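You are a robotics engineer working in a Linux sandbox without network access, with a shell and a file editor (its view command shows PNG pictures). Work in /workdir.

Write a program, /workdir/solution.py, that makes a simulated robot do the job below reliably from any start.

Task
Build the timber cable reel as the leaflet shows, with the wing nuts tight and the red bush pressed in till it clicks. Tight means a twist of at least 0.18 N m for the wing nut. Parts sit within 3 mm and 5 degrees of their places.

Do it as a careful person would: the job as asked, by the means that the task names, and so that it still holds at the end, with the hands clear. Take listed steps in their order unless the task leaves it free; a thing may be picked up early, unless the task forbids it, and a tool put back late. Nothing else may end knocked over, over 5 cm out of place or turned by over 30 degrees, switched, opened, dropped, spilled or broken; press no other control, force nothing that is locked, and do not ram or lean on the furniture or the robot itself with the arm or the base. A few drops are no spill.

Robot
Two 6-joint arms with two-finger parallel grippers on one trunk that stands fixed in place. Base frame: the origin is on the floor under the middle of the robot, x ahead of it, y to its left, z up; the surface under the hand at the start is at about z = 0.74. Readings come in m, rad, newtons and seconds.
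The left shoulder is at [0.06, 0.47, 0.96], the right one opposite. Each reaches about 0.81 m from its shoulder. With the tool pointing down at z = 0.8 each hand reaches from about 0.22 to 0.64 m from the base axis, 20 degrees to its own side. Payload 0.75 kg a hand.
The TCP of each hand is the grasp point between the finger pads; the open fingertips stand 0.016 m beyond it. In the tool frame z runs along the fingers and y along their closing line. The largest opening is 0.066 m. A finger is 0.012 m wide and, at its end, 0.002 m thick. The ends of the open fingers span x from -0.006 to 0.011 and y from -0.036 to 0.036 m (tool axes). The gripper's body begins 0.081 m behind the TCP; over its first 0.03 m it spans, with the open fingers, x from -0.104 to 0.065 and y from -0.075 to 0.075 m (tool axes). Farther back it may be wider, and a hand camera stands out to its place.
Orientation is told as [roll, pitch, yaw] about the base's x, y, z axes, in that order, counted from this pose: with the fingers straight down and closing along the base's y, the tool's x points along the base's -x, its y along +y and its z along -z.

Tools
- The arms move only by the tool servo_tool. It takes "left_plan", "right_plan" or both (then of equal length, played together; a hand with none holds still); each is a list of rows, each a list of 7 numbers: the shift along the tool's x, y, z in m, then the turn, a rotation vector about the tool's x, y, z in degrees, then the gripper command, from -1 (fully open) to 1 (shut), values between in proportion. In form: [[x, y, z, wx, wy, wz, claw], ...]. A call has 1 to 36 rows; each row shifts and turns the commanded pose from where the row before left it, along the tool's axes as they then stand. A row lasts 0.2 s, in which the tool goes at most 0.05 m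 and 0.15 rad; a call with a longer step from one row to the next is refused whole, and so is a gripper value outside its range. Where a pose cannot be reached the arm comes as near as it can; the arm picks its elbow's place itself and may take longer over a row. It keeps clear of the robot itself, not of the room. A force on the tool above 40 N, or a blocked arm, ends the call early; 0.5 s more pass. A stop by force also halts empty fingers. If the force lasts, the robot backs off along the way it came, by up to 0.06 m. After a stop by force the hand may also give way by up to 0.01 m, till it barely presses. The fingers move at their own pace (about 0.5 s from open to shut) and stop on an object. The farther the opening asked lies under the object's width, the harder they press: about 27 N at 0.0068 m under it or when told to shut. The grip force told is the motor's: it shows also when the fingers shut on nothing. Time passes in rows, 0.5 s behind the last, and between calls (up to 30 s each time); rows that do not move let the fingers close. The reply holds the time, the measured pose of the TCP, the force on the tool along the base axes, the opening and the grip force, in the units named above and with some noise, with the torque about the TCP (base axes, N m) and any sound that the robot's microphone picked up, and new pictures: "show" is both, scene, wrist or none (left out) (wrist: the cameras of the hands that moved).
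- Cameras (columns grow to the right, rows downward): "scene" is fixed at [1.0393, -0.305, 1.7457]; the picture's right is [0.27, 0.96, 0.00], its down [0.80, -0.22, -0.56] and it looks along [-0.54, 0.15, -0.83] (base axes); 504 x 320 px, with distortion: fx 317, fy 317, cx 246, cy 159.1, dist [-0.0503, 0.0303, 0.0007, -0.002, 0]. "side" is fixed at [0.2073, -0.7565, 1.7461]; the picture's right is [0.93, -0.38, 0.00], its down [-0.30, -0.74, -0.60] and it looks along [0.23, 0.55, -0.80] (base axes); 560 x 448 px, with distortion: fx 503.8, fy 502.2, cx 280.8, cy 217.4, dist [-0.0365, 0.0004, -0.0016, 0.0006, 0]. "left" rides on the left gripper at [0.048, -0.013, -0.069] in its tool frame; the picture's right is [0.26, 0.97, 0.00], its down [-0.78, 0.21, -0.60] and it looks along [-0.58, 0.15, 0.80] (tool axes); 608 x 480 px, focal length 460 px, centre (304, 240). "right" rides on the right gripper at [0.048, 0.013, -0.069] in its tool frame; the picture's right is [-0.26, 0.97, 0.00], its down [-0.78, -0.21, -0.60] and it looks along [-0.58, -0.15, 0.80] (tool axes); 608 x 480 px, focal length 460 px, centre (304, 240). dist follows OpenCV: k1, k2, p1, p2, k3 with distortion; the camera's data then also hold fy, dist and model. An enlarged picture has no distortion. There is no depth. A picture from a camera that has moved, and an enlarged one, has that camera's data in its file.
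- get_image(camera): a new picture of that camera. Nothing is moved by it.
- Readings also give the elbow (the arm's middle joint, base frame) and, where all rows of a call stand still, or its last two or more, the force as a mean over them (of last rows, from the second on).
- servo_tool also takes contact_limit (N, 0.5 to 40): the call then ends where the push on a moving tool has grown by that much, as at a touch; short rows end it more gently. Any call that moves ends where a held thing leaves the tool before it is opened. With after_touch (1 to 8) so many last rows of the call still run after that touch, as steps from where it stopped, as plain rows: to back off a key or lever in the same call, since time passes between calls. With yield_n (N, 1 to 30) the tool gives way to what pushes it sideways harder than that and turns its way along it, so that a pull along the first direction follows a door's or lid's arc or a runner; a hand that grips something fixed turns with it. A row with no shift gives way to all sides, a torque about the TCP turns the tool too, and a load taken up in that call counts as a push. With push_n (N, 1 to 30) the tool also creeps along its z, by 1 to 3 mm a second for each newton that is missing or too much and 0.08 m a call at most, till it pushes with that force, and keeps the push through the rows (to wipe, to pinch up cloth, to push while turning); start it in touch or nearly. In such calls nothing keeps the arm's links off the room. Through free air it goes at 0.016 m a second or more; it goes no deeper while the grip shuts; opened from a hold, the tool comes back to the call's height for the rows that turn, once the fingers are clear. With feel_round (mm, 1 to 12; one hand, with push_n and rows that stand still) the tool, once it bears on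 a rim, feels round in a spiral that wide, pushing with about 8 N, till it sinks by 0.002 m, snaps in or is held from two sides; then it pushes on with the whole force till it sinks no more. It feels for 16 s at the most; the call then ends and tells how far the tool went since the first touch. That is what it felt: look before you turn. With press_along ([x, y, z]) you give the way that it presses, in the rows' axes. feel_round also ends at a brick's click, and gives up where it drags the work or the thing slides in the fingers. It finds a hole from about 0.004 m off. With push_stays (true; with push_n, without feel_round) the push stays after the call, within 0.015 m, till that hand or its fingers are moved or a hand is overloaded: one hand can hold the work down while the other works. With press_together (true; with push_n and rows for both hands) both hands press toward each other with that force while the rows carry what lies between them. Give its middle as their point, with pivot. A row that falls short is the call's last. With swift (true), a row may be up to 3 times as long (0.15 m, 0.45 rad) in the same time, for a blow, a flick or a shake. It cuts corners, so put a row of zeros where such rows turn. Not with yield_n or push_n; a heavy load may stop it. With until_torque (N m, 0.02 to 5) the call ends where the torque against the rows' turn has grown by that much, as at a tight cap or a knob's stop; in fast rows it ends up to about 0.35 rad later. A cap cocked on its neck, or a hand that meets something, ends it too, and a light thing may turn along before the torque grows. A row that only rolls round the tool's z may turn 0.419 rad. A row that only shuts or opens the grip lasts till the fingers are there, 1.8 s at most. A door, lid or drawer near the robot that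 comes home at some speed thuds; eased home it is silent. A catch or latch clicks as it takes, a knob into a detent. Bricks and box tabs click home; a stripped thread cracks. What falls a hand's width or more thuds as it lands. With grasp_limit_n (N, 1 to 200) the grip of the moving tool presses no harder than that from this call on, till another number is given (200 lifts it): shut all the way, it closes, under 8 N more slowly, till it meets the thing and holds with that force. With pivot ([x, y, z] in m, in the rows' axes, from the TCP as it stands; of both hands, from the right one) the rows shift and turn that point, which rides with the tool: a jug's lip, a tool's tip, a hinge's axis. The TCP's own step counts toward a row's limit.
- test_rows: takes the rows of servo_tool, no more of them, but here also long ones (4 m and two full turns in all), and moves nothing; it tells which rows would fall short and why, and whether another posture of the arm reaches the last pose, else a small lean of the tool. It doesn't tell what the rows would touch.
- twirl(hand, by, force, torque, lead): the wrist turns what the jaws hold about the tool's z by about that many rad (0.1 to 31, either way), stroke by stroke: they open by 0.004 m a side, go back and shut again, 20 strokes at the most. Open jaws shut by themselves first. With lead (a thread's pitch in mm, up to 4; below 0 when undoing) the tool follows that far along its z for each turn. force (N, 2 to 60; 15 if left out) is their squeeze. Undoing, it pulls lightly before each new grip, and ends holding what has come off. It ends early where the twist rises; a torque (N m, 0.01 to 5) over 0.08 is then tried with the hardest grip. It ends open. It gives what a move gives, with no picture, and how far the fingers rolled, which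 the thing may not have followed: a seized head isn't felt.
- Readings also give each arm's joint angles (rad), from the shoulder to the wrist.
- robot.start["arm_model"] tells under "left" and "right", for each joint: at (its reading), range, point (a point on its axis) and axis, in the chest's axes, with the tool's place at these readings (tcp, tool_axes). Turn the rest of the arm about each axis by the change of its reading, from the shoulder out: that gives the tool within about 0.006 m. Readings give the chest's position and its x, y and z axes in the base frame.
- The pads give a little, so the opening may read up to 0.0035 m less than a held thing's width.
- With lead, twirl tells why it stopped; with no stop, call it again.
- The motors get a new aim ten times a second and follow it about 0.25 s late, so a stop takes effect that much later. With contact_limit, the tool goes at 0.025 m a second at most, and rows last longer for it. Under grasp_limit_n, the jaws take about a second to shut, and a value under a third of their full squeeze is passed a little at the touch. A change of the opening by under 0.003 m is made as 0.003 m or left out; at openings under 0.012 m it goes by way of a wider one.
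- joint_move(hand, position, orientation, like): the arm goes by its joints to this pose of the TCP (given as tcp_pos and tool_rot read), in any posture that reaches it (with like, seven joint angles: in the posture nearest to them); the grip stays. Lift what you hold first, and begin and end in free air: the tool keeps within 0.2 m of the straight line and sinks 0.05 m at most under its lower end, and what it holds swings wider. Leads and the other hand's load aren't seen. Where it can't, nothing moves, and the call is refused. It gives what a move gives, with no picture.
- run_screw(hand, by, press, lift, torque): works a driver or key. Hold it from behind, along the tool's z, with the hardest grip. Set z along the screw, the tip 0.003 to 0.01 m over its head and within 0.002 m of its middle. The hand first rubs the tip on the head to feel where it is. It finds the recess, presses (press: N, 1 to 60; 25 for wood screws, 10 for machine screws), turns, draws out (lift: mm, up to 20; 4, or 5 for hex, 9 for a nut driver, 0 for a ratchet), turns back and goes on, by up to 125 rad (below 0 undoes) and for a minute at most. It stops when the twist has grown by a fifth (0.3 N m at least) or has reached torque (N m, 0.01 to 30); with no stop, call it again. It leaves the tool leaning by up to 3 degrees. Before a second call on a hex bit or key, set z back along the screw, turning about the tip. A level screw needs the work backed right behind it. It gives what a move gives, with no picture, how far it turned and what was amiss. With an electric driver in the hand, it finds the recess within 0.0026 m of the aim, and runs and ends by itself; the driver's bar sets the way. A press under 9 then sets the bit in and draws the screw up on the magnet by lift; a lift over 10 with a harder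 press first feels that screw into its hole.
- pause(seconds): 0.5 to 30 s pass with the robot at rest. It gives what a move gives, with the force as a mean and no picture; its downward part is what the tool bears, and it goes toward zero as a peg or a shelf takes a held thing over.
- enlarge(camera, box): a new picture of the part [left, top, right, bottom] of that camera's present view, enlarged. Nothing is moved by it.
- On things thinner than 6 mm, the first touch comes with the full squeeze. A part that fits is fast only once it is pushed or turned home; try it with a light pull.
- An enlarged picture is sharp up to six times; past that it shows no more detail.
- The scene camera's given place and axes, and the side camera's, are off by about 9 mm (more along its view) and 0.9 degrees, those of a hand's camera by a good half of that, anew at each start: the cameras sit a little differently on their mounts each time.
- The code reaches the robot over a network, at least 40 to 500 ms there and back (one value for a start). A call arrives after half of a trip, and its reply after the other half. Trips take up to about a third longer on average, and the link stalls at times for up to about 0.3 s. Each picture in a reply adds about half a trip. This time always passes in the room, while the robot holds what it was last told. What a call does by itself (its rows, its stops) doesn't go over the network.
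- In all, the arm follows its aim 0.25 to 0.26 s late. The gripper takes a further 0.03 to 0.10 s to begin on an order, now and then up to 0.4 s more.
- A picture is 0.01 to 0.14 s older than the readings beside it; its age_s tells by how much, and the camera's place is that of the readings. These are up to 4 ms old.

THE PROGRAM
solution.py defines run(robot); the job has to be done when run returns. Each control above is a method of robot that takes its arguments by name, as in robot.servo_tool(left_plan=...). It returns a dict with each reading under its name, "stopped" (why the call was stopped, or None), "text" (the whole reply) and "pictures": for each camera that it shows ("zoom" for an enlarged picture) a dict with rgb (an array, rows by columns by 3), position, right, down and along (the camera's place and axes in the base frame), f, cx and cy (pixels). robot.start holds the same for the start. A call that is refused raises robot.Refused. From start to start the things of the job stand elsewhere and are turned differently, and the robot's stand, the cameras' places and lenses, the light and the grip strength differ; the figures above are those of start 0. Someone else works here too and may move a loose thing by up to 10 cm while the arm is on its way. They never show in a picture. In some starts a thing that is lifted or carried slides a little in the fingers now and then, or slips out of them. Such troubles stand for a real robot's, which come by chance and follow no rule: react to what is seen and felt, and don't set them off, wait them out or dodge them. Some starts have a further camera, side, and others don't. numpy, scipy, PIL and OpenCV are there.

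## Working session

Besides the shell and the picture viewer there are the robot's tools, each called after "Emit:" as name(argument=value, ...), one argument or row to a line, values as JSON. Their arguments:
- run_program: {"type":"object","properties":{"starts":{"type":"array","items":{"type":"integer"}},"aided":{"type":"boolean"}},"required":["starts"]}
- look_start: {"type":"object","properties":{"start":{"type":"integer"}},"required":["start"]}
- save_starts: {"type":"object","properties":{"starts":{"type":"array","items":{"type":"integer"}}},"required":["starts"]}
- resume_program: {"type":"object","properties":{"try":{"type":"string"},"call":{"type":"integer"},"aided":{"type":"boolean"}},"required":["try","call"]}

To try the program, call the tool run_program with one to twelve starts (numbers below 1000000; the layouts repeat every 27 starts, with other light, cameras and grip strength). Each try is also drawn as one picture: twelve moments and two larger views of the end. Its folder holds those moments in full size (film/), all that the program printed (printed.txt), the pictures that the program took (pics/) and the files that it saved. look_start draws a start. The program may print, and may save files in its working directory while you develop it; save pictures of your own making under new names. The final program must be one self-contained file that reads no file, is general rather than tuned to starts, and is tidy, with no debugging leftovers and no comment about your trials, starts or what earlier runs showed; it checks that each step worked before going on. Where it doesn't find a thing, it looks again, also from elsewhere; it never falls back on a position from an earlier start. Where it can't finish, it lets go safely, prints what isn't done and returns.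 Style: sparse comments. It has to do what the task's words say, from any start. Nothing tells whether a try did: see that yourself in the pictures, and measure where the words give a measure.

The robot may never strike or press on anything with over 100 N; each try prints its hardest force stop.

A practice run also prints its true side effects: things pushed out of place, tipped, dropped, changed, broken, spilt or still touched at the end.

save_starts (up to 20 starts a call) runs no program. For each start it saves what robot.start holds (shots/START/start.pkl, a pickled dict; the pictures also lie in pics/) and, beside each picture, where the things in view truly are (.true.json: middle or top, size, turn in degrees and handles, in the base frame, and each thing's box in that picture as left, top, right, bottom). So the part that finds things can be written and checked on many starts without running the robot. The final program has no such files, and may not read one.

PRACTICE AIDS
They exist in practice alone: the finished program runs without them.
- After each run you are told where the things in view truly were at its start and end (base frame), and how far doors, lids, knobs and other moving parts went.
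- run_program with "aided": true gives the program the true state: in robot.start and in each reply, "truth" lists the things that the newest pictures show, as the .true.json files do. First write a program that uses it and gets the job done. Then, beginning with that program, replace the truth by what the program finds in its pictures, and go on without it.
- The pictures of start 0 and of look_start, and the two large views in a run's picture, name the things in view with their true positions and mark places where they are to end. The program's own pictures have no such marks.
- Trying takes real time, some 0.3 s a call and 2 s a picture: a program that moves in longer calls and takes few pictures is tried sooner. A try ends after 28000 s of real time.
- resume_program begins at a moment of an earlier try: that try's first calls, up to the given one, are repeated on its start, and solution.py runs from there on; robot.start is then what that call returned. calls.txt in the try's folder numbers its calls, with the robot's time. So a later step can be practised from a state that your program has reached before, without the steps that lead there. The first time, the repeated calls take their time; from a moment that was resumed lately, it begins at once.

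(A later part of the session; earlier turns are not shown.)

```bash
cd /workdir; cat src/g_hands.py
```

```text
# ---------------------------------------------------------------- handling

BACK = pose((0, 0, -45 * MM))
TURNS = np.arange(0, 360, 15) * DEG
UPPER_SEAT = flat(0, 0, DECK - PLY)
DECK_SHAPE = upper_flange().shape
for rod in RODS:
    rod_end(DECK_SHAPE, rod, PLY + 4 * MM, ROD_TOP - DECK + PLY)


class Lost(Trouble):
    """A part is not where it was thought to be."""

    def __init__(self, part, place):
        super().__init__('the %s was lost from sight' % part.kind.name)
        self.part, self.place = part, place


class Moved(Trouble):
    """The reel is not where it was thought to be."""

    def __init__(self):
        super().__init__('the reel was lost from sight')


def placings(spots, rest):
    """Costs and poses in which to let a part go at those spots; on the reel, only parts that stand."""
    return [(cost + more, flat(*spot, yaw) @ T) for cost, spot in spots for yaw in TURNS for more, T in rest.releases
            if spot[2] < BENCH + PLY or lean_of(rest.T) < 0.1]


class Workplace:
    """What stands on the bench, and the moves of the hands among it."""

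    def __init__(self, robot):
        self.robot = robot
        self.right, self.left = self.arms = [Arm(robot, 'right'), Arm(robot, 'left')]
        self.bench, self.top, self.reel = Bench(), None, None
        self.ground = np.where(CELLS[..., 0] < 0.62, 0.16, 0.36).astype(np.float32)
        self.loose, self.built, self.views = [], [], []
        self.misses = self.searches = 0

    @property
    def decked(self):
        return any(kind is UPPER for kind, _ in self.built)

    def things(self, without=None):
        loose = [(part.kind.shape, part.T) for part in self.loose if part is not without and part is not self.right.part]
        return loose + [(kind.shape, self.reel @ seat) for kind, seat in self.built]

    def heights(self, without=None):
        reel = [] if self.reel is None else [(LOWER, self.reel)]
        return np.maximum(self.ground, paint(reel + self.things(without)))

    def final_heights(self, without=None):
        """The heights once the upper flange is on and the reel has slid about a little."""
        things = [(part.kind.shape, part.T) for part in self.loose if part is not without and part.kind in SMALL]
        deck = grown(paint([(DECK_SHAPE, self.reel @ UPPER_SEAT)]), 0.024)
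        return np.max([self.ground, paint(things), deck], axis=0)

    def access(self, arm, room, T, opening):
        """What it costs the arm to work at T; infinite where it cannot."""
        q = arm.solve(T, -0.035)
        if q is None:
            return np.inf
        cost = (np.arccos(np.clip(-T[2, 2], -1, 1)) ** 2 + 3 * max(0.55 - q[4], 0) + max(abs(q[3]) - 1.2, 0)
                + 0.02 * q[5] ** 2 + 4 * max(abs(q[5]) - 2.4, 0) + 3 * max(2.05 - arm.rest - q[2], 0)
                + 30 * max(q[1] + 0.1 - arm.limits[1, 1], 0) + room.cost(T, opening))
        if cost == np.inf or any(arm.solve(U, -0.035) is None for U in (T @ BACK, moved(T, Z * 0.035))):
            return np.inf
        if any(meets_trunk(arm.chain(q)[0] @ back, opening, 4 * MM) for back in (np.eye(4), BACK)):
            return np.inf
        return cost if room.cost(T @ BACK, opening) < np.inf else np.inf

    def route(self, arm, goal, margin):
        """Joint readings that take the hand, and what it holds, over everything to the goal; or None."""
        room, start, end = Room(self.heights(arm.part)), arm.tool, arm.solve(goal, -0.06)
        cargo = np.zeros((1, 3)) if arm.part is None else put(arm.held, arm.part.kind.skin)
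        opening = max(arm.width, arm.opening)

        def clearance(q, margin):
            T = arm.true(q)
            return room.over(np.vstack(hand_at(T, opening) + (put(T, cargo),)), margin)

        for height in [] if end is None else min(start[2, 3], goal[2, 3]) + np.arange(0, 0.33, 0.025):
            with contextlib.suppress(Trouble):
                up, down = arm.rise(start, height), arm.rise(goal, height)
                middle = arm.across(up[-1] if up else arm.q, down[-1] if down else end)
                drawn_in = [(q, min(clearance(foot, 2), 0)) for foot, path in ((arm.q, up), (end, down)) for q in path
                            if norm((at(arm.true(q)) - at(arm.true(foot)))[:2]) > 5 * MM]
                if all(clearance(q, margin) > 0.8 * margin * MM for q in [up[-1] if up else arm.q] + middle):
                    if all(clearance(q, 2) > least for q, least in drawn_in) and not any(
                            meets_trunk(arm.chain(q)[0], opening, margin * MM / 2) for q in middle[:-1]):
                        return up + middle + down[-2::-1] + [end] * bool(down)

    def go(self, arm, goal, beside=False, **options):
        if not beside:
            self.park(self.left if arm is self.right else self.right)
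        for _ in range(2):
            path = self.route(arm, goal, 20) or self.route(arm, goal, 10)
            if path is None:
                raise Trouble('the %s hand finds no free way' % arm.side)
            if arm.follow(path, **options):
                return
            self.check_hold(arm)
            if arm.reply['stopped']:
                break
        raise Trouble('the %s arm was stopped on its way' % arm.side)

    def park(self, arm):
        if not arm.parked:
            self.go(arm, pose((0.2, -0.62 * arm.mirror, 1.03), downward(0.0)), beside=True)
            arm.parked = True

    def view_of(self, arm, target, distance, turn=0.0, lean=-0.3, **options):
        """A picture of the target from about that far above it, or None if the arm cannot get one."""
        room, choices = Room(self.heights(arm.part) + 0.03), []
        for yaw, pitch in itertools.product((0, 0.5, -0.5, 1.1, -1.1), np.arange(-0.4, 0.9, 0.2)):
            T = arm.viewpoint(target, downward(bearing(target - arm.base) + turn + yaw, pitch), distance, 150)
            if arm.solve(T, 0.03) is not None and room.cost(T, OPENING) == 0:
                choices.append((abs(yaw) * 0.4 + abs(pitch - lean), T))
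        if not choices:
            return None
        arm.opening = OPENING if arm.part is None else 0
        self.go(arm, min(choices, key=first)[1], rest=1, show='wrist', **options)
        return arm.look()

    def see(self, view, part, reach=10 * MM):
        """The part's pose as this picture has it, or None."""
        kind, others = part.kind, self.things(part)
        guess = best_pose([view], kind.shape, part.variants(), square(reach, max(1.2 * MM, reach / 10)), 3, others)[1]
        guess = best_pose([view], kind.shape, [guess], square(reach / 8, reach / 24), 2, others)[1]
        tilt = 0.008 if part.rest is kind.rests[0] else 0.1
        spread = [5 * MM, 5 * MM, 5 * MM, tilt, tilt, 0.01 if kind.is_round and tilt < 0.01 else 0.15]
        towards = unit(view.eye - part.middle)
        fits = [Fit([view], kind.shape, moved(guess, towards * d * MM), spread, (9, 5, 3, 2), others, pivot=kind.middle)
                for d in (0, -5, 5)]
        fit = max(fits, key=lambda fit: fit.share)
        log('  see', kind.name, round(fit.share, 2), fit.seen, gap(fit.T, part.T) * 1e3)
        snap('see', view, [(kind.shape, fit.T)], others)
        if fit.share > 0.5 and fit.seen > 25:
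            return ranged(fit.T, part.T, kind.grasps[0].contact, view.eye, np.array([1, 1, 1.2 * MM]))

    def see_reel(self, view, held=(), reach=6 * MM):
        """The reel's pose as this picture has it, or None."""
        shape, seat = (DECK_SHAPE, UPPER_SEAT) if self.decked else (LOWER, np.eye(4))
        others = [thing for thing in self.things(view.arm.part) if thing[0] is not UPPER.shape or not self.decked]
        others += list(held)
        guess = best_pose([view], shape, [self.reel @ seat], square(reach, max(1.5 * MM, reach / 12)), 3, others)[1]
        fits = [Fit([view], shape, T, [4 * MM, 4 * MM, 3 * MM, 0.006, 0.006, 0.03], (8, 5, 3, 2), others, pivot=Z * PLY)
                for T in (guess, self.reel @ seat)]
        fit = max(fits, key=lambda fit: fit.share)
        log('  reel', round(fit.share, 2), fit.seen, gap(fit.T, self.reel @ seat) * 1e3)
        snap('reel', view, [(shape, fit.T)] + list(held), others)
        unmoved = fit.seen > 40 and norm(at(fit.T) - at(self.reel @ seat)) < 3 * MM
        return fit.T @ inv(seat) if fit.share > (0.55 if unmoved else 0.68) and fit.seen > 15 else None

    def see_held(self, arm, view):
        """Finds how the part lies in the fingers: as it was taken, slid down or turned."""
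        self.check_hold(arm)
        kind, contact, axes = arm.part.kind, arm.grasp.contact, view.tool[:3, :3]
        shape, known, closing = kind.close_up, view.tool @ arm.held, axes[:, 1]
        down, expected = unit(np.cross(closing, np.cross(closing, Z))), max(len(view.edges(shape, known)[0]), 16)
        spread = np.array([2 * MM, 0.8 * MM, 3 * MM, 0.012, 0.012, 0.015])
        spread[3::2] += 0.1 * np.abs(arm.held[::2, 2]) * (kind is NUT)

        def best_fit(starts, play):
            fits = [Fit([view], shape, T, spread + np.eye(6)[4] * play, (12, 7, 4, 2.5), axes=axes, pivot=contact, blunt=2)
                    for T in starts]
            return max(((fit.share * min(1.2 * fit.seen / expected, 1), fit.T) for fit in fits), key=first)

        slides = np.array([down * s + axes[:, 0] * x for s in np.arange(0, 20, 1.5) for x in (-1.5, 0, 1.5)]) * MM
        straight = best_fit([known, best_pose([view], shape, [known], slides, 4)[1]], 0)
        turns = [nudge(known @ pose(contact), np.r_[0, 0, 0, closing * a * DEG]) @ pose(-contact)
                 for a in np.r_[-24:-4:4, -4:4:2, 4:25:4]]
        turns = [best_pose([view], shape, [T], square(15 * MM, 1.5 * MM) @ axes[:, [0, 2, 1]].T, 4) for T in turns]
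        turned = best_fit([T for _, T in [straight] + sorted(turns, key=first)[-3:]], 0.03)
        score, found = turned if turned[0] > straight[0] + (0.16 if kind is not NUT else 0.08) else straight
        slid = (put(found, contact) - put(known, contact)) @ down
        prior, upright = moved(known, down * slid * (slid > 3 * MM)), abs(gap(found, known)[3:] @ closing) < 0.075
        if upright:
            found = Fit([view], shape, found, spread, (5, 3), axes=axes, prior=prior, pivot=contact, blunt=6).T
        found = ranged(found, prior, contact, view.eye, np.array([1.5, 1, 2.5]) * MM, axes)
        log('  held', [round(straight[0], 2), round(turned[0], 2)], expected, gap(inv(view.tool) @ found @ pose(contact), arm.held @ pose(contact)) * 1e3)
        snap('held', view, [(shape, found)], (), arm)
        if score > (0.4 if upright else 0.58):
            arm.held = inv(view.tool) @ found
            if kind is STAVE:
                # The flat pads square it up, so a slant seen across them is mostly an error of sight.
                slant = (arm.held[:3, :3] @ arm.grasp.T[:3, 1])[2]
                turn = X * (np.clip(0.55 * slant, -0.007, 0.007) - slant)
                arm.held = nudge(arm.held @ pose(contact), np.r_[0, 0, 0, turn]) @ pose(-contact)
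        return kind.shape, view.tool @ arm.held

    def check_hold(self, arm):
        if arm.part is not None and not -5 * MM < arm.width - arm.grasp.width < 2 * MM:
            part, place = arm.part, at(arm.tool)
            log('  width', arm.width)
            if arm.width > 2 * MM:
                raise Trouble('the %s sits badly in the fingers' % part.kind.name)
            arm.part, arm.load = None, 0.0
            raise Lost(part, place)

    def hold_on(self, arm, part, seen, grasp):
        """The tool's pose for that grasp, and whether the fingertips then stand on the part's support."""
        rolled = rotvec(seen[:3, :3] @ part.seated(seen, part.support)[:3, :3].T)
        for share in (0.4, 0.7, 1):
            goal = nudge(seen @ pose(grasp.contact), np.r_[0, 0, 0, -share * rolled]) @ pose(-grasp.contact) @ grasp.T
            if all(arm.solve(goal @ pose(-Z * back), -0.05) is not None for back in (0, 0.025)):
                break
        tips = put(goal, np.vstack(fingers(FINGER, arm.opening)))
        lowest = tips[tips[:, 2].argmin()]
        floor = BENCH + self.heights(part)[cell_of(lowest)] + put(seen, part.kind.middle)[2] - part.middle[2]
        flush = lowest[2] < floor + 4 * MM
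        return moved(goal, Z * (floor - lowest[2]) * flush), flush

    def pick(self, arm, part, grasp):
        kind, room, tool = part.kind, Room(self.heights(part)), part.T @ grasp.T
        log('pick', arm.side, kind.name, at(part.T) * 1e3, 'tilt', round(grasp.tilt / DEG), 'q', arm.solve(part.T @ grasp.T))
        part.failed.append(grasp)
        wider = [min(grasp.opening + more * MM, OPENING) for more in (8, 4)]
        arm.opening = next((opening for opening in wider if room.over(hand_at(tool, opening)[0], 6) > -0.4 * MM
                            and room.cost(tool, opening) + room.cost(tool @ BACK, opening) < np.inf), grasp.opening)
        self.go(arm, tool @ BACK, rest=1, show='wrist')
        seen = self.see(arm.look(), part)
        seen = self.see(arm.look(), part, 25 * MM) if seen is None else seen
        if seen is None:
            raise Lost(part, part.middle)
        goal, flush = self.hold_on(arm, part, seen, grasp)
        part.T = part.seated(seen, part.support)
        skin_at = put(inv(goal) @ seen, kind.skin)
        nearest = skin_at[np.abs(skin_at[:, 0] - PAD) < 12 * MM, 2].min(initial=TIP)
        before = goal @ pose(-Z * np.clip(TIP - nearest + 3 * MM, 11 * MM, 25 * MM))
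        arm.glide(before, 0.018)
        arm.settle(before, within=2 * MM, upright=3.5 * MM, tries=2)
        if flush:
            arm.touch_down(goal, 1.2 * MM)
        else:
            arm.glide(goal, 0.01)
            arm.settle(goal, within=1.3 * MM, upright=min(1.2 * MM + kind.radius / 40, 2.5 * MM), tries=4)
        miss = gap(arm.tool, goal)
        if norm(miss[:3]) > 5 * MM:
            raise Trouble('the fingers do not get round the %s' % kind.name)
        arm.opening = 0
        arm.send([np.zeros(6)] * 2)
        contact = put(inv(arm.tool) @ seen, grasp.contact) * (1, 0, 1)
        R = (inv(arm.tool) @ seen)[:3, :3]
        R = R if kind is NUT else swing(R @ grasp.T[:3, 1], Y) @ R
        arm.part, arm.grasp, arm.held = part, grasp, pose(contact - R @ grasp.contact, R)
        log('  grip', round(arm.width * 1e3, 1), arm.reply[arm.side + '_grasp_force'], miss * 1e3, flush, round(norm(at(before) - at(goal)) * 1e3))
        if not -grasp.give - 0.3 * MM * (len(part.failed) - 1) < arm.width - grasp.width < 1.7 * MM:
            arm.part = None
            raise Trouble('the fingers missed the %s' % kind.name)
        lifted = arm.raised(arm.tool, arm.tool[2, 3] + 0.03)
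        arm.load = kind.weight
        arm.glide(lifted, 0.012)
        self.check_hold(arm)

    def let_go(self, arm, room=6 * MM):
        """Opens the fingers and draws them back; gives the pose that the part had."""
        T, start = arm.tool @ arm.held, arm.tool
        arm.load = 0.0
        arm.grip(min(arm.grasp.width + 2 * room, OPENING))
        arm.part = None
        arm.glide(arm.raised(start @ BACK, 0), 0.015)
        return T

    def resting(self, arm, room, goal):
        """The tool's pose that rests the held part at the goal, raised where the fingertips reach lower."""
        tool = goal @ inv(arm.held)
        return moved(tool, Z * np.clip(-room.over(hand_at(tool, arm.grasp.opening)[0], 2), 0, 5 * MM))

    def set_down(self, arm, goal, rest):
        part, room = arm.part, Room(self.heights(arm.part))
        log('set', arm.side, at(goal) * 1e3, 'q', arm.solve(goal @ inv(arm.held)))
        self.go(arm, arm.raised(moved(goal @ inv(arm.held), Z * 0.03), 0), rest=1, show='wrist')
        self.see_held(arm, arm.look())
        tool = self.resting(arm, room, goal)
        if room.over(np.vstack(hand_at(tool, arm.width)), 2) < -2 * MM:
            raise Trouble('the %s has turned in the fingers' % part.kind.name)
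        arm.touch_down(tool, 3 * MM)
        self.check_hold(arm)
        part.rest, part.failed = rest, []
        part.T = part.seated(self.let_go(arm), part.kind.lowest(goal))

    def spots(self, part, arms, taken=None, count=16):
        """Free places for the part within reach of those arms, with their costs."""
        heights, radius = self.heights(part), part.rest.extent if part.kind is not TUBE else 0.013
        if part.kind in SMALL and taken is None:
            heights = np.maximum(heights, self.final_heights(part))
        allowed = self.top & (True if taken is None else ~taken)
        on_board = allowed & (np.abs(heights - BOARD_TOP) < 0.5 * MM) & (part.kind in SMALL)
        free, levels = np.maximum(depth_in(allowed & (heights == 0)), depth_in(on_board)), on_board * BOARD_TOP
        cost = 25 * np.maximum(radius + 0.035 - free, 0) + 6 * np.maximum(0.1 - depth_in(heights < 0.06), 0)
        cost[free < radius + 0.008] = np.inf
        if self.decked and part.kind in (WASHER, NUT):
            deck = (np.abs(distance_to(at(self.reel)) - 0.099) < CELL) & (grown(heights, 0.028) < DECK + 3 * MM)
            cost[deck], levels[deck] = 0, DECK
        rank = cost + 8 * np.maximum(0.28 - CELLS[..., 0], 0)
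        for arm in arms:
            span = distance_to(arm.base)
            rank += (10 if arm is self.right else 5) * np.maximum(span - 0.5, 0) + 5 * np.maximum(0.4 - span, 0)
            rank[span > 0.75] = np.inf
        found = []
        while len(found) < count and rank.min() < np.inf:
            best = np.unravel_index(rank.argmin(), rank.shape)
            found.append((float(cost[best] + rank[best]) / 2, np.r_[CELLS[best], BENCH + levels[best]]))
            rank[distance_to(CELLS[best]) < 0.03] = np.inf
        return found

    def takes(self, arm, room, part, grasps):
        costs = [(self.access(arm, room, part.T @ grasp.T, grasp.opening) + grasp.cost + 2 * part.failed.count(grasp), grasp)
                 for grasp in grasps]
        return sorted((pair for pair in costs if pair[0] < np.inf), key=first)

    def best_move(self, arm, room, part, grasps, goals, leaning=1.65, opening=None, onward=None):
        """The cost, grasp and goal of the easiest way to take the part to one of the (cost, pose) goals."""
        choices, later = [], {}
        for cost, grasp in self.takes(arm, room, part, grasps):
            for k, (more, goal) in enumerate(goals):
                tilt = np.arccos(np.clip(-goal[2, :3] @ grasp.T[:3, 2], -1, 1))
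                choices += [(cost + more + tilt ** 2, cost + more, grasp, goal, k)] * bool(tilt < leaning)
        best = np.inf, None, None
        for least, cost, grasp, goal, k in sorted(choices, key=first)[:8000]:
            if least > best[0] - 0.25 or len(later) > 24 and best[0] < 6:
                break
            if least + later.get(k, 0) < best[0]:
                cost += self.access(arm, room, goal @ grasp.T, opening or grasp.opening)
                if cost < best[0] and onward and k not in later:
                    later[k] = onward(goal)
                if cost + later.get(k, 0) < best[0]:
                    best = cost + later.get(k, 0), grasp, goal
        return best

    def plan_shift(self, part, use=None, taken=None):
        """The best way to move the part off the taken cells, or else to where its use costs least."""
        # Each time that there was no way, the hand is let a little closer to things.
        kind, room, plans = part.kind, Room(np.maximum(self.heights(part) - 2.5 * MM * part.doubts, 0)), []
        steep = [grasp for grasp in kind.grasps if grasp.tilt < 1.1]

        def onward(rest, goal):
            there = Part(kind, goal, rest)
            there.T = there.seated(goal, kind.lowest(goal))
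            if rest is part.rest and norm(there.middle - part.middle) < 0.02 and norm(gap(there.T, part.T)[3:]) < 0.5:
                return np.inf
            cost = use(room, there)[0] if use and rest is kind.rests[0] else np.inf
            if cost < 3:
                return 0.8 * cost
            arms = [self.right] if rest is kind.rests[0] and taken is None else self.arms
            again = min([cost for arm in arms for cost, _ in self.takes(arm, room, there, steep)] + [np.inf])
            return 0.8 * min(cost, again + (3 + part.hops) * bool(use and rest is kind.rests[0]))

        for arm in self.arms:
            if norm((part.middle - arm.base)[:2]) < 0.8:
                spots = self.spots(part, {arm, self.right} if taken is None else {arm}, taken)
                for rest in part.rests():
                    extra = (rest is not kind.rests[0]) * (2.5 + part.hops) + 0.6 * (arm is self.left)
                    goals = [(cost + extra, goal) for cost, goal in placings(spots, rest)]
                    cost, grasp, goal = self.best_move(arm, room, part, kind.grasps, goals,
                                                       onward=functools.partial(onward, rest))
                    plans += [(cost, arm, grasp, goal, rest)] * bool(cost < np.inf)
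        log('shift', part.kind.name, [(plan[1].side, round(float(plan[0]), 2)) for plan in plans])
        return min(plans, key=first)[1:] if plans else None

    def shift(self, part, use=None, taken=None):
        """Moves the part to a better place. False if there is no way to."""
        plan = self.plan_shift(part, use, taken)
        if plan:
            arm, grasp, goal, rest = plan
            self.pick(arm, part, grasp)
            self.set_down(arm, goal, rest)
            part.hops += 1
        return bool(plan)

    def effort(self, part, heights):
        room = Room(heights)
        return min([cost for arm in self.arms for cost, _ in self.takes(arm, room, part, part.kind.grasps)] + [9])

    def free_hemmed_in(self):
        """Moves a small part that the finished reel would make hard to get at. False if there is none."""
        for part in self.loose:
            if part.kind in SMALL and part.begun is None and part.hops + len(part.failed) < 3:
                later = self.effort(part, self.final_heights(part))
                if later > 2.2 and self.effort(part, self.heights(part)) < later - 1 and self.shift(part):
                    return True
        return False
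```

```bash
cd /workdir; cat src/i_job.py src/z_run.py
```

```text
# ---------------------------------------------------------------- building

SEATS = {TUBE: [flat(0, 0, FLOOR)],
         STAVE: [flat(0, 0, FLOOR, a) @ pose(X * 72.5 * MM) for a in np.arange(22.5, 360, 45) * DEG],
         UPPER: [UPPER_SEAT],
         WASHER: [pose(rod + Z * DECK) for rod in RODS],
         NUT: [pose(rod + Z * (DECK + 4 * MM)) for rod in RODS],
         BUSH: [flat(0, 0, DECK + 8.5 * MM)]}

PATIENCE, SEARCHES = 40, 4
# How far off the aim, in mm, a part is tried after each miss.
ASIDE = np.array([(0, 0), (0, 0), (2, 0), (-1.5, 0), (0, 1), (-2.5, 0), (1.5, 0), (0, -1), (0, 0)]) * MM
FIRST_TURN, WRIST_END, LEAD = 5.0, 2.7, PITCH / (2 * np.pi)


class Job(Site):
    def empty_seats(self, kind):
        return [seat for seat in SEATS[kind]
                if not any(other is kind and norm(at(taken) - at(seat)) < 0.01 for other, taken in self.built)]

    def next_seat(self, kind):
        """The far seats first, so that the last and tightest one is nearest to the arm."""
        def way_round(seat):
            return (bearing(at(self.reel @ seat) - at(self.reel)) - bearing(self.right.base - at(self.reel)) - 0.4) % (2 * np.pi)
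        return min(self.empty_seats(kind), key=way_round)

    def fetch(self, kind, seat, turns, leaning, opening=None, grasps=None):
        """Takes such a part in the right hand, for the seat under one of those turns; None if it is only brought nearer."""
        parts = sorted(self.placed(kind), key=lambda part: norm(part.middle - self.right.base) + 0.1 * len(part.failed))
        if not parts:
            return self.search(kind)
        goals = [(0, self.reel @ seat @ flat(0, 0, 0, turn)) for turn in turns]
        grasps = [grasp for grasp in grasps or kind.grasps if grasp.tilt < leaning]
        use = functools.partial(self.best_move, self.right, grasps=grasps, goals=goals, leaning=leaning, opening=opening)
        for part in parts:
            cost, grasp, goal = use(Room(self.heights(part)), part)
            log('fetch', kind.name, round(cost, 2))
            if cost > 3 + 1.5 * part.hops and self.shift(part, use):
                return None
            if cost < np.inf:
                seat = inv(self.reel) @ goal
                self.pick(self.right, part, grasp)
                return seat
        self.doubt(parts[0], 'no hand can move the %s' % kind.name)

    def aim(self, seat):
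        """The tool's pose that seats the held part, by a look at both the part and the reel."""
        arm = self.right
        view = arm.look()
        held = self.see_held(arm, view)
        return self.sight_reel(view, [held]) @ seat @ inv(arm.held)

    def insert(self, goal, depth, beyond=5 * MM, least=None):
        """Lines the part up over an opening that deep and lowers it in. True if it went home."""
        arm, foot = self.right, at(self.right.held)
        entry = moved(goal, Z * (depth - 1 * MM))
        level = put(entry, foot)[2]
        entered = arm.line_up(entry, foot) < 4 * MM and arm.dip(foot, level - 5 * MM, 8 * MM) < level - 2.5 * MM
        left = arm.press(goal, beyond, 0.005) if entered else depth
        log('  insert', entered, gap(arm.tool @ arm.held, goal @ arm.held) * 1e3)
        self.check_hold(arm)
        if left > (least or 3.5 * MM):
            arm.glide(moved(arm.tool, Z * (depth + 6 * MM - arm.tool[2, 3] + goal[2, 3])), 0.01)
        return left <= (least or 3.5 * MM)

    def approach(self, seat, offset, aim=None):
        """Takes the held part near its seat and aims from there."""
        arm = self.right
        for last in (False, True):
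            self.go(arm, moved(self.reel @ seat @ inv(arm.held), offset), rest=1, show='wrist')
            try:
                return (aim or self.aim)(seat)
            except Moved:
                if last:
                    raise
                self.find_reel()

    def lower_in(self, seat, offset, depth, aim=None, **options):
        arm = self.right
        goal = self.approach(seat, offset, aim)
        for attempt in range(3):
            if attempt:
                arm.glide(moved(goal, offset), 0.015, rest=1, show='wrist')
                goal = (aim or self.aim)(seat)
            aside = goal[:3, :2] @ ASIDE[self.misses % len(ASIDE)] * (1, 1, 0)
            self.misses += 1
            if self.insert(moved(goal, aside), depth, **options):
                self.misses = 0
                return
        raise Trouble('the %s does not go in' % arm.part.kind.name)

    def leave(self, seat, room=6 * MM):
        arm, part = self.right, self.right.part
        self.check_hold(arm)
        self.let_go(arm, room)
        self.record(part, seat)

    def record(self, part, seat):
        """Counts the part as built, and checks that it sits in its seat."""
        arm = self.right
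        self.loose.remove(part)
        self.built.append((part.kind, seat))
        arm.opening = OPENING
        arm.follow([arm.q], rest=2, show='wrist')
        self.confirm(self.built[-1], arm.look())

    def sits(self, view, entry):
        """Whether this picture shows the built part in its seat."""
        kind, seat = entry
        try:
            reel = self.sight_reel(view)
        except Moved:
            return False
        if kind is UPPER:
            return lean_of(reel) < 0.03 and abs(reel[2, 3] - BENCH) < 3.5 * MM
        built, self.built = self.built, [other for other in self.built if other is not entry]
        seen = self.see(view, Part(kind, reel @ seat, kind.rests[0]), 2 * MM)
        self.built = built
        if seen is None:
            return False
        miss = gap(seen @ pose(kind.middle), reel @ seat @ pose(kind.middle))
        log('  sits', kind.name, miss * 1e3)
        return norm(miss[:2]) < 3 * MM and abs(miss[2]) < 3.5 * MM

    def confirm(self, entry, view):
        """Checks a built part in that picture, and if need be from other sides."""
        kind, seat = entry
        if self.sits(view, entry):
            return
        self.find_reel()
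        for turn in (0, 1.2, -1.2):
            view = self.view_of(self.right, put(self.reel @ seat, kind.middle), 0.22, turn)
            if view and self.sits(view, entry):
                return
        self.built = [other for other in self.built if other is not entry]
        raise Lost(Part(kind, self.reel @ seat, kind.rests[0]), at(self.reel @ seat))

    def inspect(self, kinds):
        """Checks that the built parts of those kinds are all still in their seats."""
        self.find_reel()
        view = self.view_of(self.right, at(self.reel) + Z * DECK, 0.26) or self.right.look()
        for entry in list(self.built):
            if entry[0] in kinds:
                self.confirm(entry, view)

    def fit_tube(self, seat):
        seat = self.fetch(TUBE, seat, TURNS, 0.6)
        if seat is not None:
            self.lower_in(seat, Z * 0.03, PLY - FLOOR)
            self.leave(seat)

    def fit_stave(self, seat):
        seat = self.fetch(STAVE, seat, [0], 0.55, 0.025)
        if seat is not None:
            self.lower_in(seat, Z * 0.022 + (self.reel @ seat)[:3, 0] * 0.014, PLY - FLOOR)
            self.leave(seat, 4 * MM)

    def aim_from_aside(self, seat):
        """Like aim, but the flange hides the reel from its own hand's camera, so the left one looks."""
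        arm = self.right
        self.see_held(arm, arm.look())
        view = self.view_of(self.left, at(self.reel) + Z * 0.07, 0.36, lean=0.6, beside=True)
        if view is None:
            return self.reel @ seat @ inv(arm.held)
        held = arm.tool @ arm.held
        fit = Fit([view], UPPER.shape, held, [4 * MM, 4 * MM, 3 * MM, 0.02, 0.02, 0.02], (10, 6, 3, 2))
        reel = self.see_reel(view, [(UPPER.shape, fit.T)])
        log('  aside', round(fit.share, 2), fit.seen, gap(fit.T, held) * 1e3)
        snap('aside', view, [(UPPER.shape, fit.T)])
        if reel is None:
            raise Moved()
        if fit.share > 0.6:
            self.reel = moved(self.reel, (at(reel @ seat) - at(fit.T) - at(self.reel) + at(held)) * (1, 1, 0))
        return self.reel @ seat @ inv(arm.held)

    def fit_upper(self, seat):
        if all(part.support < BENCH + 0.05 for part in self.placed(UPPER)):
            self.inspect([TUBE, STAVE])
        seat = self.fetch(UPPER, seat, np.arange(4) * np.pi / 2, 0.6)
        if seat is not None:
            depth = ROD_TOP - seat[2, 3]
            self.lower_in(seat, Z * (depth + 0.014), depth, self.aim_from_aside, beyond=10 * MM)
            self.leave(seat)

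    def fit_washer(self, seat):
        seat = self.fetch(WASHER, seat, TURNS, 0.2)
        if seat is not None:
            self.lower_in(seat, Z * 0.04, ROD_TOP - DECK, beyond=3 * MM)
            self.leave(seat)

    def start_nut(self, seat):
        """Sets the held nut on its rod and turns it till a light pull no longer lifts it."""
        arm = self.right
        seats = [moved(seat, Z * THREAD) @ flat(0, 0, 0, turn) for turn in TURNS]
        seat = min(seats, key=lambda seat: abs(arm.unchain(self.reel @ seat @ inv(arm.held))[5] + FIRST_TURN / 2))
        for _ in range(4):
            goal, foot = self.approach(seat, Z * 0.025), at(arm.held)
            arm.line_up(goal, foot)
            height = arm.dip(foot, put(goal, foot)[2] - 2.5 * MM, 0)
            log('  on rod', (height - put(goal, foot)[2]) * 1e3, foot * 1e3)
            arm.roll(FIRST_TURN, 0.3, until_torque=0.2)
            rep('started', arm)
            self.check_hold(arm)
            start, height = arm.q, put(arm.tool, foot)[2]
            arm.follow([arm.dipped(foot, height + 8 * MM)], bearing_on=True)
            rep('pulled', arm)
            if put(arm.tool, foot)[2] < height + 3 * MM:
                arm.follow([start], lead=0)
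                return flat(*at(seat)[:2], seat[2, 3] - FIRST_TURN * LEAD, yaw_of(inv(self.reel) @ arm.tool @ arm.held))
            arm.glide(moved(arm.tool, Z * 0.015), 0.01)
        raise Trouble('the wing nut does not take the thread')

    def fit_nut(self, seat):
        if self.fetch(NUT, seat, TURNS, 0.1, grasps=BY_BARREL) is not None:
            nut = self.right.part
            nut.begun, nut.failed = self.start_nut(seat), []
            nut.T = self.let_go(self.right)

    def by_wings(self, nut):
        """The tool's pose on the nut's wing tips that leaves the wrist the longest stroke."""
        poses = [nut.T @ flat(0, 0, 0, turn) @ BY_WINGS.T for turn in (0, np.pi)]
        return min(poses, key=lambda T: (self.right.unchain(T)[5] + WRIST_END) % (2 * np.pi))

    def wind(self, nut):
        """Runs a started nut down by its wing tips, stroke by stroke, till it is tight."""
        arm, drags, twist = self.right, [0.06], 0.0
        seat = min(SEATS[NUT], key=lambda seat: norm(at(seat) - at(nut.begun)))
        nut.T, arm.opening = self.reel @ nut.begun, BY_WINGS.opening
        self.go(arm, self.by_wings(nut) @ BACK, rest=1, show='wrist')
        view = arm.look()
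        nut.T = self.sight_reel(view) @ nut.begun
        for stroke in range(24):
            seen = self.see(view, nut, 4 * MM)
            if seen is None:
                self.doubt(nut, 'the wing nut is not seen on its rod')
            nut.T = nut.seated(seen, BENCH + max(nut.begun[2, 3], seat[2, 3]))
            goal = min((nut.T @ flat(0, 0, 0, turn) @ BY_WINGS.T for turn in (0, np.pi)), key=lambda T: norm(gap(T, arm.tool)))
            if not stroke:
                arm.glide(goal, 0.015)
            arm.settle(goal, within=1.3 * MM, upright=1.8 * MM, tries=4)
            arm.grip(0)
            rep('shut', arm)
            start, tight = arm.q[5], False
            if abs(arm.width - BY_WINGS.width + 1.5 * MM) < 2 * MM:
                if twist < 0.07 and arm.roll(WRIST_END - start, 0.2, until_torque=0.15):
                    twist = arm.twist - np.median(drags)
                    drags.append(arm.twist)
                else:
                    twist = self.tighten(np.median(drags))
                    tight = twist > 0.21
                rep('turned %.1f' % ((nut.begun[2, 3] - seat[2, 3]) * 1e3), arm)
            nut.T = nut.T @ flat(0, 0, (start - arm.q[5]) * LEAD, start - arm.q[5])
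            nut.begun = flat(*at(seat)[:2], nut.T[2, 3] - BENCH, yaw_of(inv(self.reel) @ nut.T))
            slipped = arm.width < BY_WINGS.width - 6 * MM
            arm.grip(BY_WINGS.opening)
            if tight:
                arm.glide(arm.raised(arm.tool @ BACK, 0), 0.015)
                return self.record(nut, flat(*at(seat), yaw_of(nut.begun)))
            if slipped:
                raise Moved()
            arm.roll(arm.unchain(self.by_wings(nut))[5] - arm.bend(arm.q)[5] - arm.q[5], show='wrist')
            view = arm.look()
        raise Trouble('the wing nut does not come tight')

    def tighten(self, drag):
        """Turns on in small steps, till finger-tight or the fingers slip; gives the twist reached beyond the drag."""
        arm, twists = self.right, [0.0] * 3
        width, best = arm.width, 0.0
        while len(twists) < 15 and arm.q[5] < WRIST_END + 0.1 and arm.width > width - 0.5 * MM and best < 0.275:
            arm.roll(0.04)
            twists.append(arm.twist - drag)
            best = max(best, np.mean(twists[-3:]))
        log('  tighten', drag, np.array(twists[3:]) * 100, best)
        return best

    def fit_bush(self, seat):
        seat = self.fetch(BUSH, seat, TURNS, 0.3)
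        if seat is not None:
            bush, self.right.clicked = self.right.part, False
            self.lower_in(seat, Z * 0.035, SPIGOT, beyond=2 * MM, least=4.5 * MM)
            self.check_hold(self.right)
            bush.begun, bush.failed = seat, []
            bush.T = self.let_go(self.right)

    def press_home(self, bush):
        """Presses on the bush's collar with the fingertips, harder and harder till it clicks."""
        arm, room = self.right, Room(self.heights(bush))
        if not arm.clicked:
            bush.T, arm.opening = self.reel @ bush.begun, ON_COLLAR[0].opening
            grasp = min(ON_COLLAR, key=lambda grasp: self.access(arm, room, bush.T @ grasp.T, grasp.opening))
            self.go(arm, bush.T @ grasp.T @ BACK, rest=1, show='wrist')
            view = arm.look()
            bush.T = self.sight_reel(view) @ bush.begun
            seen = self.see(view, bush, 4 * MM)
            if seen is None or norm((at(seen) - at(bush.T))[:2]) > 4 * MM:
                self.doubt(bush, 'the bush is not seen in the hub')
            goal = bush.T @ grasp.T
            arm.line_up(moved(goal, Z * 4 * MM), np.array([PAD, 0, TIP]))
            q = arm.solve(goal, -0.06)
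            for beyond in np.arange(0, 39, 6) * MM:
                going = arm.follow([arm.borne_down(q, beyond)], rest=2, bearing_on=True)
                rep('press %d' % (beyond * 1e3), arm)
                if arm.clicked or not going or arm.tool[2, 3] < goal[2, 3] - 5 * MM:
                    break
            arm.follow([arm.q], lead=0)
            arm.glide(goal @ BACK, 0.015)
            if not arm.clicked:
                raise Trouble('the bush does not click')
        self.record(bush, bush.begun)

    def doubt(self, part, why):
        """Takes the part for lost, so that it is looked for anew, once that has happened a few times."""
        part.doubts += 1
        raise Lost(part, part.middle) if part.doubts > 2 else Trouble(why)

    def search(self, kind, place=None):
        """Looks for missing parts of that kind, lying in any way: first near that place, then all over."""
        tried = []
        if place is not None:
            arm = min(self.arms, key=lambda arm: norm(place - arm.base))
            target = np.r_[place[:2], BENCH + self.heights()[cell_of(place)] / 2]
            if any(self.look_for(kind, tried, arm, target, turn) for turn in (0, 0.9)):
                return
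            for support in self.supports(kind, place, 0.04)[::-2]:
                self.enter(self.look_closer(kind, np.r_[place[:2], support], 0.05))
                if not self.missing(kind):
                    return
        looks = [(arm, target, turn) for turn in (0, 0.9, -0.9) for arm in self.arms for target in self.lookouts(arm)]
        for look in looks if place is None else sorted(looks, key=lambda look: norm(look[1] - place) + abs(look[2])):
            if self.look_for(kind, tried, *look):
                return
        self.searches += 1
        if not self.placed(kind):
            raise Trouble('a %s cannot be found' % kind.name)

    def try_view(self, arm, target, distance, turn):
        with contextlib.suppress(Trouble):
            return self.view_of(arm, target, distance, turn)

    def look_for(self, kind, tried, arm, target, turn):
        """Follows up what a picture from afar hints at. True once no part of that kind is missing."""
        levels = BENCH + np.array([0, FLOOR, PLY] + [DECK] * self.decked + [SEATS[kind][0][2, 3]] * (kind is UPPER))
        view = self.try_view(arm, target, 0.38, turn)
        for part in find_parts([view], kind, kind.rests, levels, None, self.things()) if view else []:
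            before, supports = sum(norm(part.middle - middle) < 0.02 for middle in tried), self.supports(kind, part.middle)
            if self.missing(kind) and self.is_new(part) and before < 2 and len(supports):
                tried.append(part.middle)
                place = np.r_[part.middle[:2], supports[np.abs(supports - part.support).argmin()]]
                self.enter(self.look_closer(kind, place, 0.025, 0.6 - 1.2 * before))
        return not self.missing(kind)

    def supports(self, kind, place, reach=0.012):
        """The levels on which such a part may lie at that place."""
        discs = [(self.reel, DECK if self.decked else PLY)] + [(other.T, PLY) for other in self.placed(UPPER)]
        heights = np.maximum(self.ground, paint([(Shape(1).bulk(cylinder(RIM_RADIUS, 0, top)), T) for T, top in discs]))
        levels = set(np.round(heights[self.top & (distance_to(place) < reach)] / (2 * MM)) * 2)
        levels |= {RACK_FLOOR / MM} if RACK_TOP / MM in levels else set()
        levels |= {seat[2, 3] / MM for seat in self.seats_near(kind, place, 0.025)}
        return BENCH + np.array(sorted(levels)) * MM

    def seats_near(self, kind, place, reach):
        return [seat for seat in self.empty_seats(kind) if norm((at(self.reel @ seat) - place)[:2]) < reach]

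    def look_closer(self, kind, place, reach, turn=0.6):
        """The part, if any, that pictures from close by show within reach of that place."""
        middle, distance = place + Z * kind.radius / 2, 0.14 + kind.radius + reach
        arms = sorted(self.arms, key=lambda arm: norm(place - arm.base))
        views = filter(None, (self.try_view(arm, middle, distance, way) for arm in arms for way in (turn, -turn)))
        view, span = next(views, None), kind.radius + reach + 0.01
        if view is None:
            return []
        found = find_parts([view], kind, kind.rests, self.supports(kind, place), (place[:2] - span, place[:2] + span), self.things())
        log('  closer', kind.name, place * 1e3, self.supports(kind, place) * 1e3, [(round(p.score, 2), p.middle * 1e3) for p in found])
        found = [part for part in found if self.is_new(part) and norm((part.middle - place)[:2]) < reach
                 and (np.abs(self.supports(kind, part.middle) - part.support) < 3 * MM).any()]
        if not found or found[0].score < 0.55:
            both = [view] + list(itertools.islice(views, 1))
            found = [part for part in find_tumbled(both, kind, place, reach, self.things()) if self.is_new(part)] + found
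            log('  tumbled', [(round(p.score, 2), p.middle * 1e3, round(lean_of(p.T) / DEG)) for p in found[:2]])
        snap('closer', view, [(kind.shape, p.T) for p in found[:1]])
        for part in found:
            # What stands on a rod or has clicked home is not to be pulled at.
            if part.rest is kind.rests[0] and (kind is NUT or kind is BUSH and self.right.clicked):
                for seat in self.seats_near(kind, part.middle, 0.012):
                    part.begun = flat(*at(seat), yaw_of(inv(self.reel) @ part.T))
        return found[:1]

    def step(self):
        """Does the next piece of the job. False once nothing is left."""
        if self.top is None:
            self.survey()
            return True
        if not self.built and norm((at(self.reel) - self.right.base)[:2]) > WITHIN_REACH:
            self.bring_near()
            return True
        for part in self.loose:
            if part.begun is not None:
                (self.wind if part.kind is NUT else self.press_home)(part)
                return True
        steps = self.fit_tube, self.fit_stave, self.fit_upper, self.fit_washer, self.fit_nut, self.fit_bush
        for kind, fit in zip(KINDS, steps):
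            if self.empty_seats(kind):
                if kind not in (TUBE, UPPER, NUT) or not self.free_hemmed_in():
                    fit(self.next_seat(kind))
                return True
        self.inspect([UPPER, NUT, BUSH])
        return False

    def put_away(self, arm):
        """Sets down what the hand holds, at a free place."""
        part, room = arm.part, Room(self.heights(arm.part))
        spots = self.spots(part, {arm})
        goals = [(cost + (rest is not part.kind.rests[0]), goal, rest)
                 for rest in part.rests() for cost, goal in placings(spots, rest)]
        goals = [(cost + self.access(arm, room, self.resting(arm, room, goal), arm.grasp.opening), goal, rest)
                 for cost, goal, rest in goals]
        cost, goal, rest = min(goals, key=first, default=[np.inf] * 3)
        if cost == np.inf:
            raise Trouble('there is no room to set the %s down' % part.kind.name)
        self.set_down(arm, goal, rest)

    def withdraw(self, arm):
        """Opens an empty hand and draws it back, if it is among things."""
        if arm.part is None and Room(self.heights()).over(np.vstack(hand_at(arm.tool, arm.width)), 10) < 0.02:
            arm.grip(min(max(arm.width + 0.012, arm.opening), OPENING))
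            with contextlib.suppress(Trouble):
                arm.glide(arm.raised(arm.tool @ BACK, 0), 0.015)

    def recover(self, trouble):
        """Gets the hands clear and finds out how things stand."""
        for arm in self.arms:
            self.withdraw(arm)
        if isinstance(trouble, Lost) and trouble.part in self.loose:
            self.loose.remove(trouble.part)
        if isinstance(trouble, Moved):
            self.find_reel()
        for arm in self.arms:
            if arm.part is not None:
                self.put_away(arm)
        if isinstance(trouble, Lost):
            self.search(trouble.part.kind, trouble.place)
        if self.misses and not self.decked:
            self.inspect([TUBE, STAVE])

    def work(self):
        """Goes on till the reel is built, or till many steps in a row have brought it no further."""
        trouble, most, idle = None, 0, 0
        while idle < PATIENCE and self.searches < SEARCHES:
            try:
                if trouble:
                    self.recover(trouble)
                    trouble = None
                if not self.step():
                    return None
            except Exception as error:
                log('TROUBLE', repr(error), '' if isinstance(error, Trouble) else 'BUG ' + __import__('traceback').format_exc())
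                trouble = error
            most, idle = max(most, len(self.built)), (idle + 1) * (len(self.built) <= most)
        return trouble or Trouble('no step brings the job any further')

    def finish(self):
        """Lets go of anything held and takes the hands clear."""
        for action in (self.lay_down, self.withdraw, self.park):
            for arm in self.arms:
                    action(arm)

    def lay_down(self, arm):
        if arm.part is not None:
            try:
                self.put_away(arm)
            finally:
                if arm.part is not None:
                    cargo = put(arm.tool @ arm.held, arm.part.kind.skin)
                    arm.touch_down(moved(arm.tool, -Z * Room(self.heights(arm.part)).over(cargo, 2)), 0.01)
                    self.let_go(arm)

    def undone(self):
        left = [(len(self.empty_seats(kind)), kind.name) for kind in KINDS]
        return ', '.join('%d x %s' % pair for pair in left if pair[0]) or 'the last check'


def run(robot):
    job = Job(robot)
    trouble = job.work()
    job.finish()
    print('Not done: %s (%s).' % (job.undone(), trouble) if trouble else 'The reel is built.')
```

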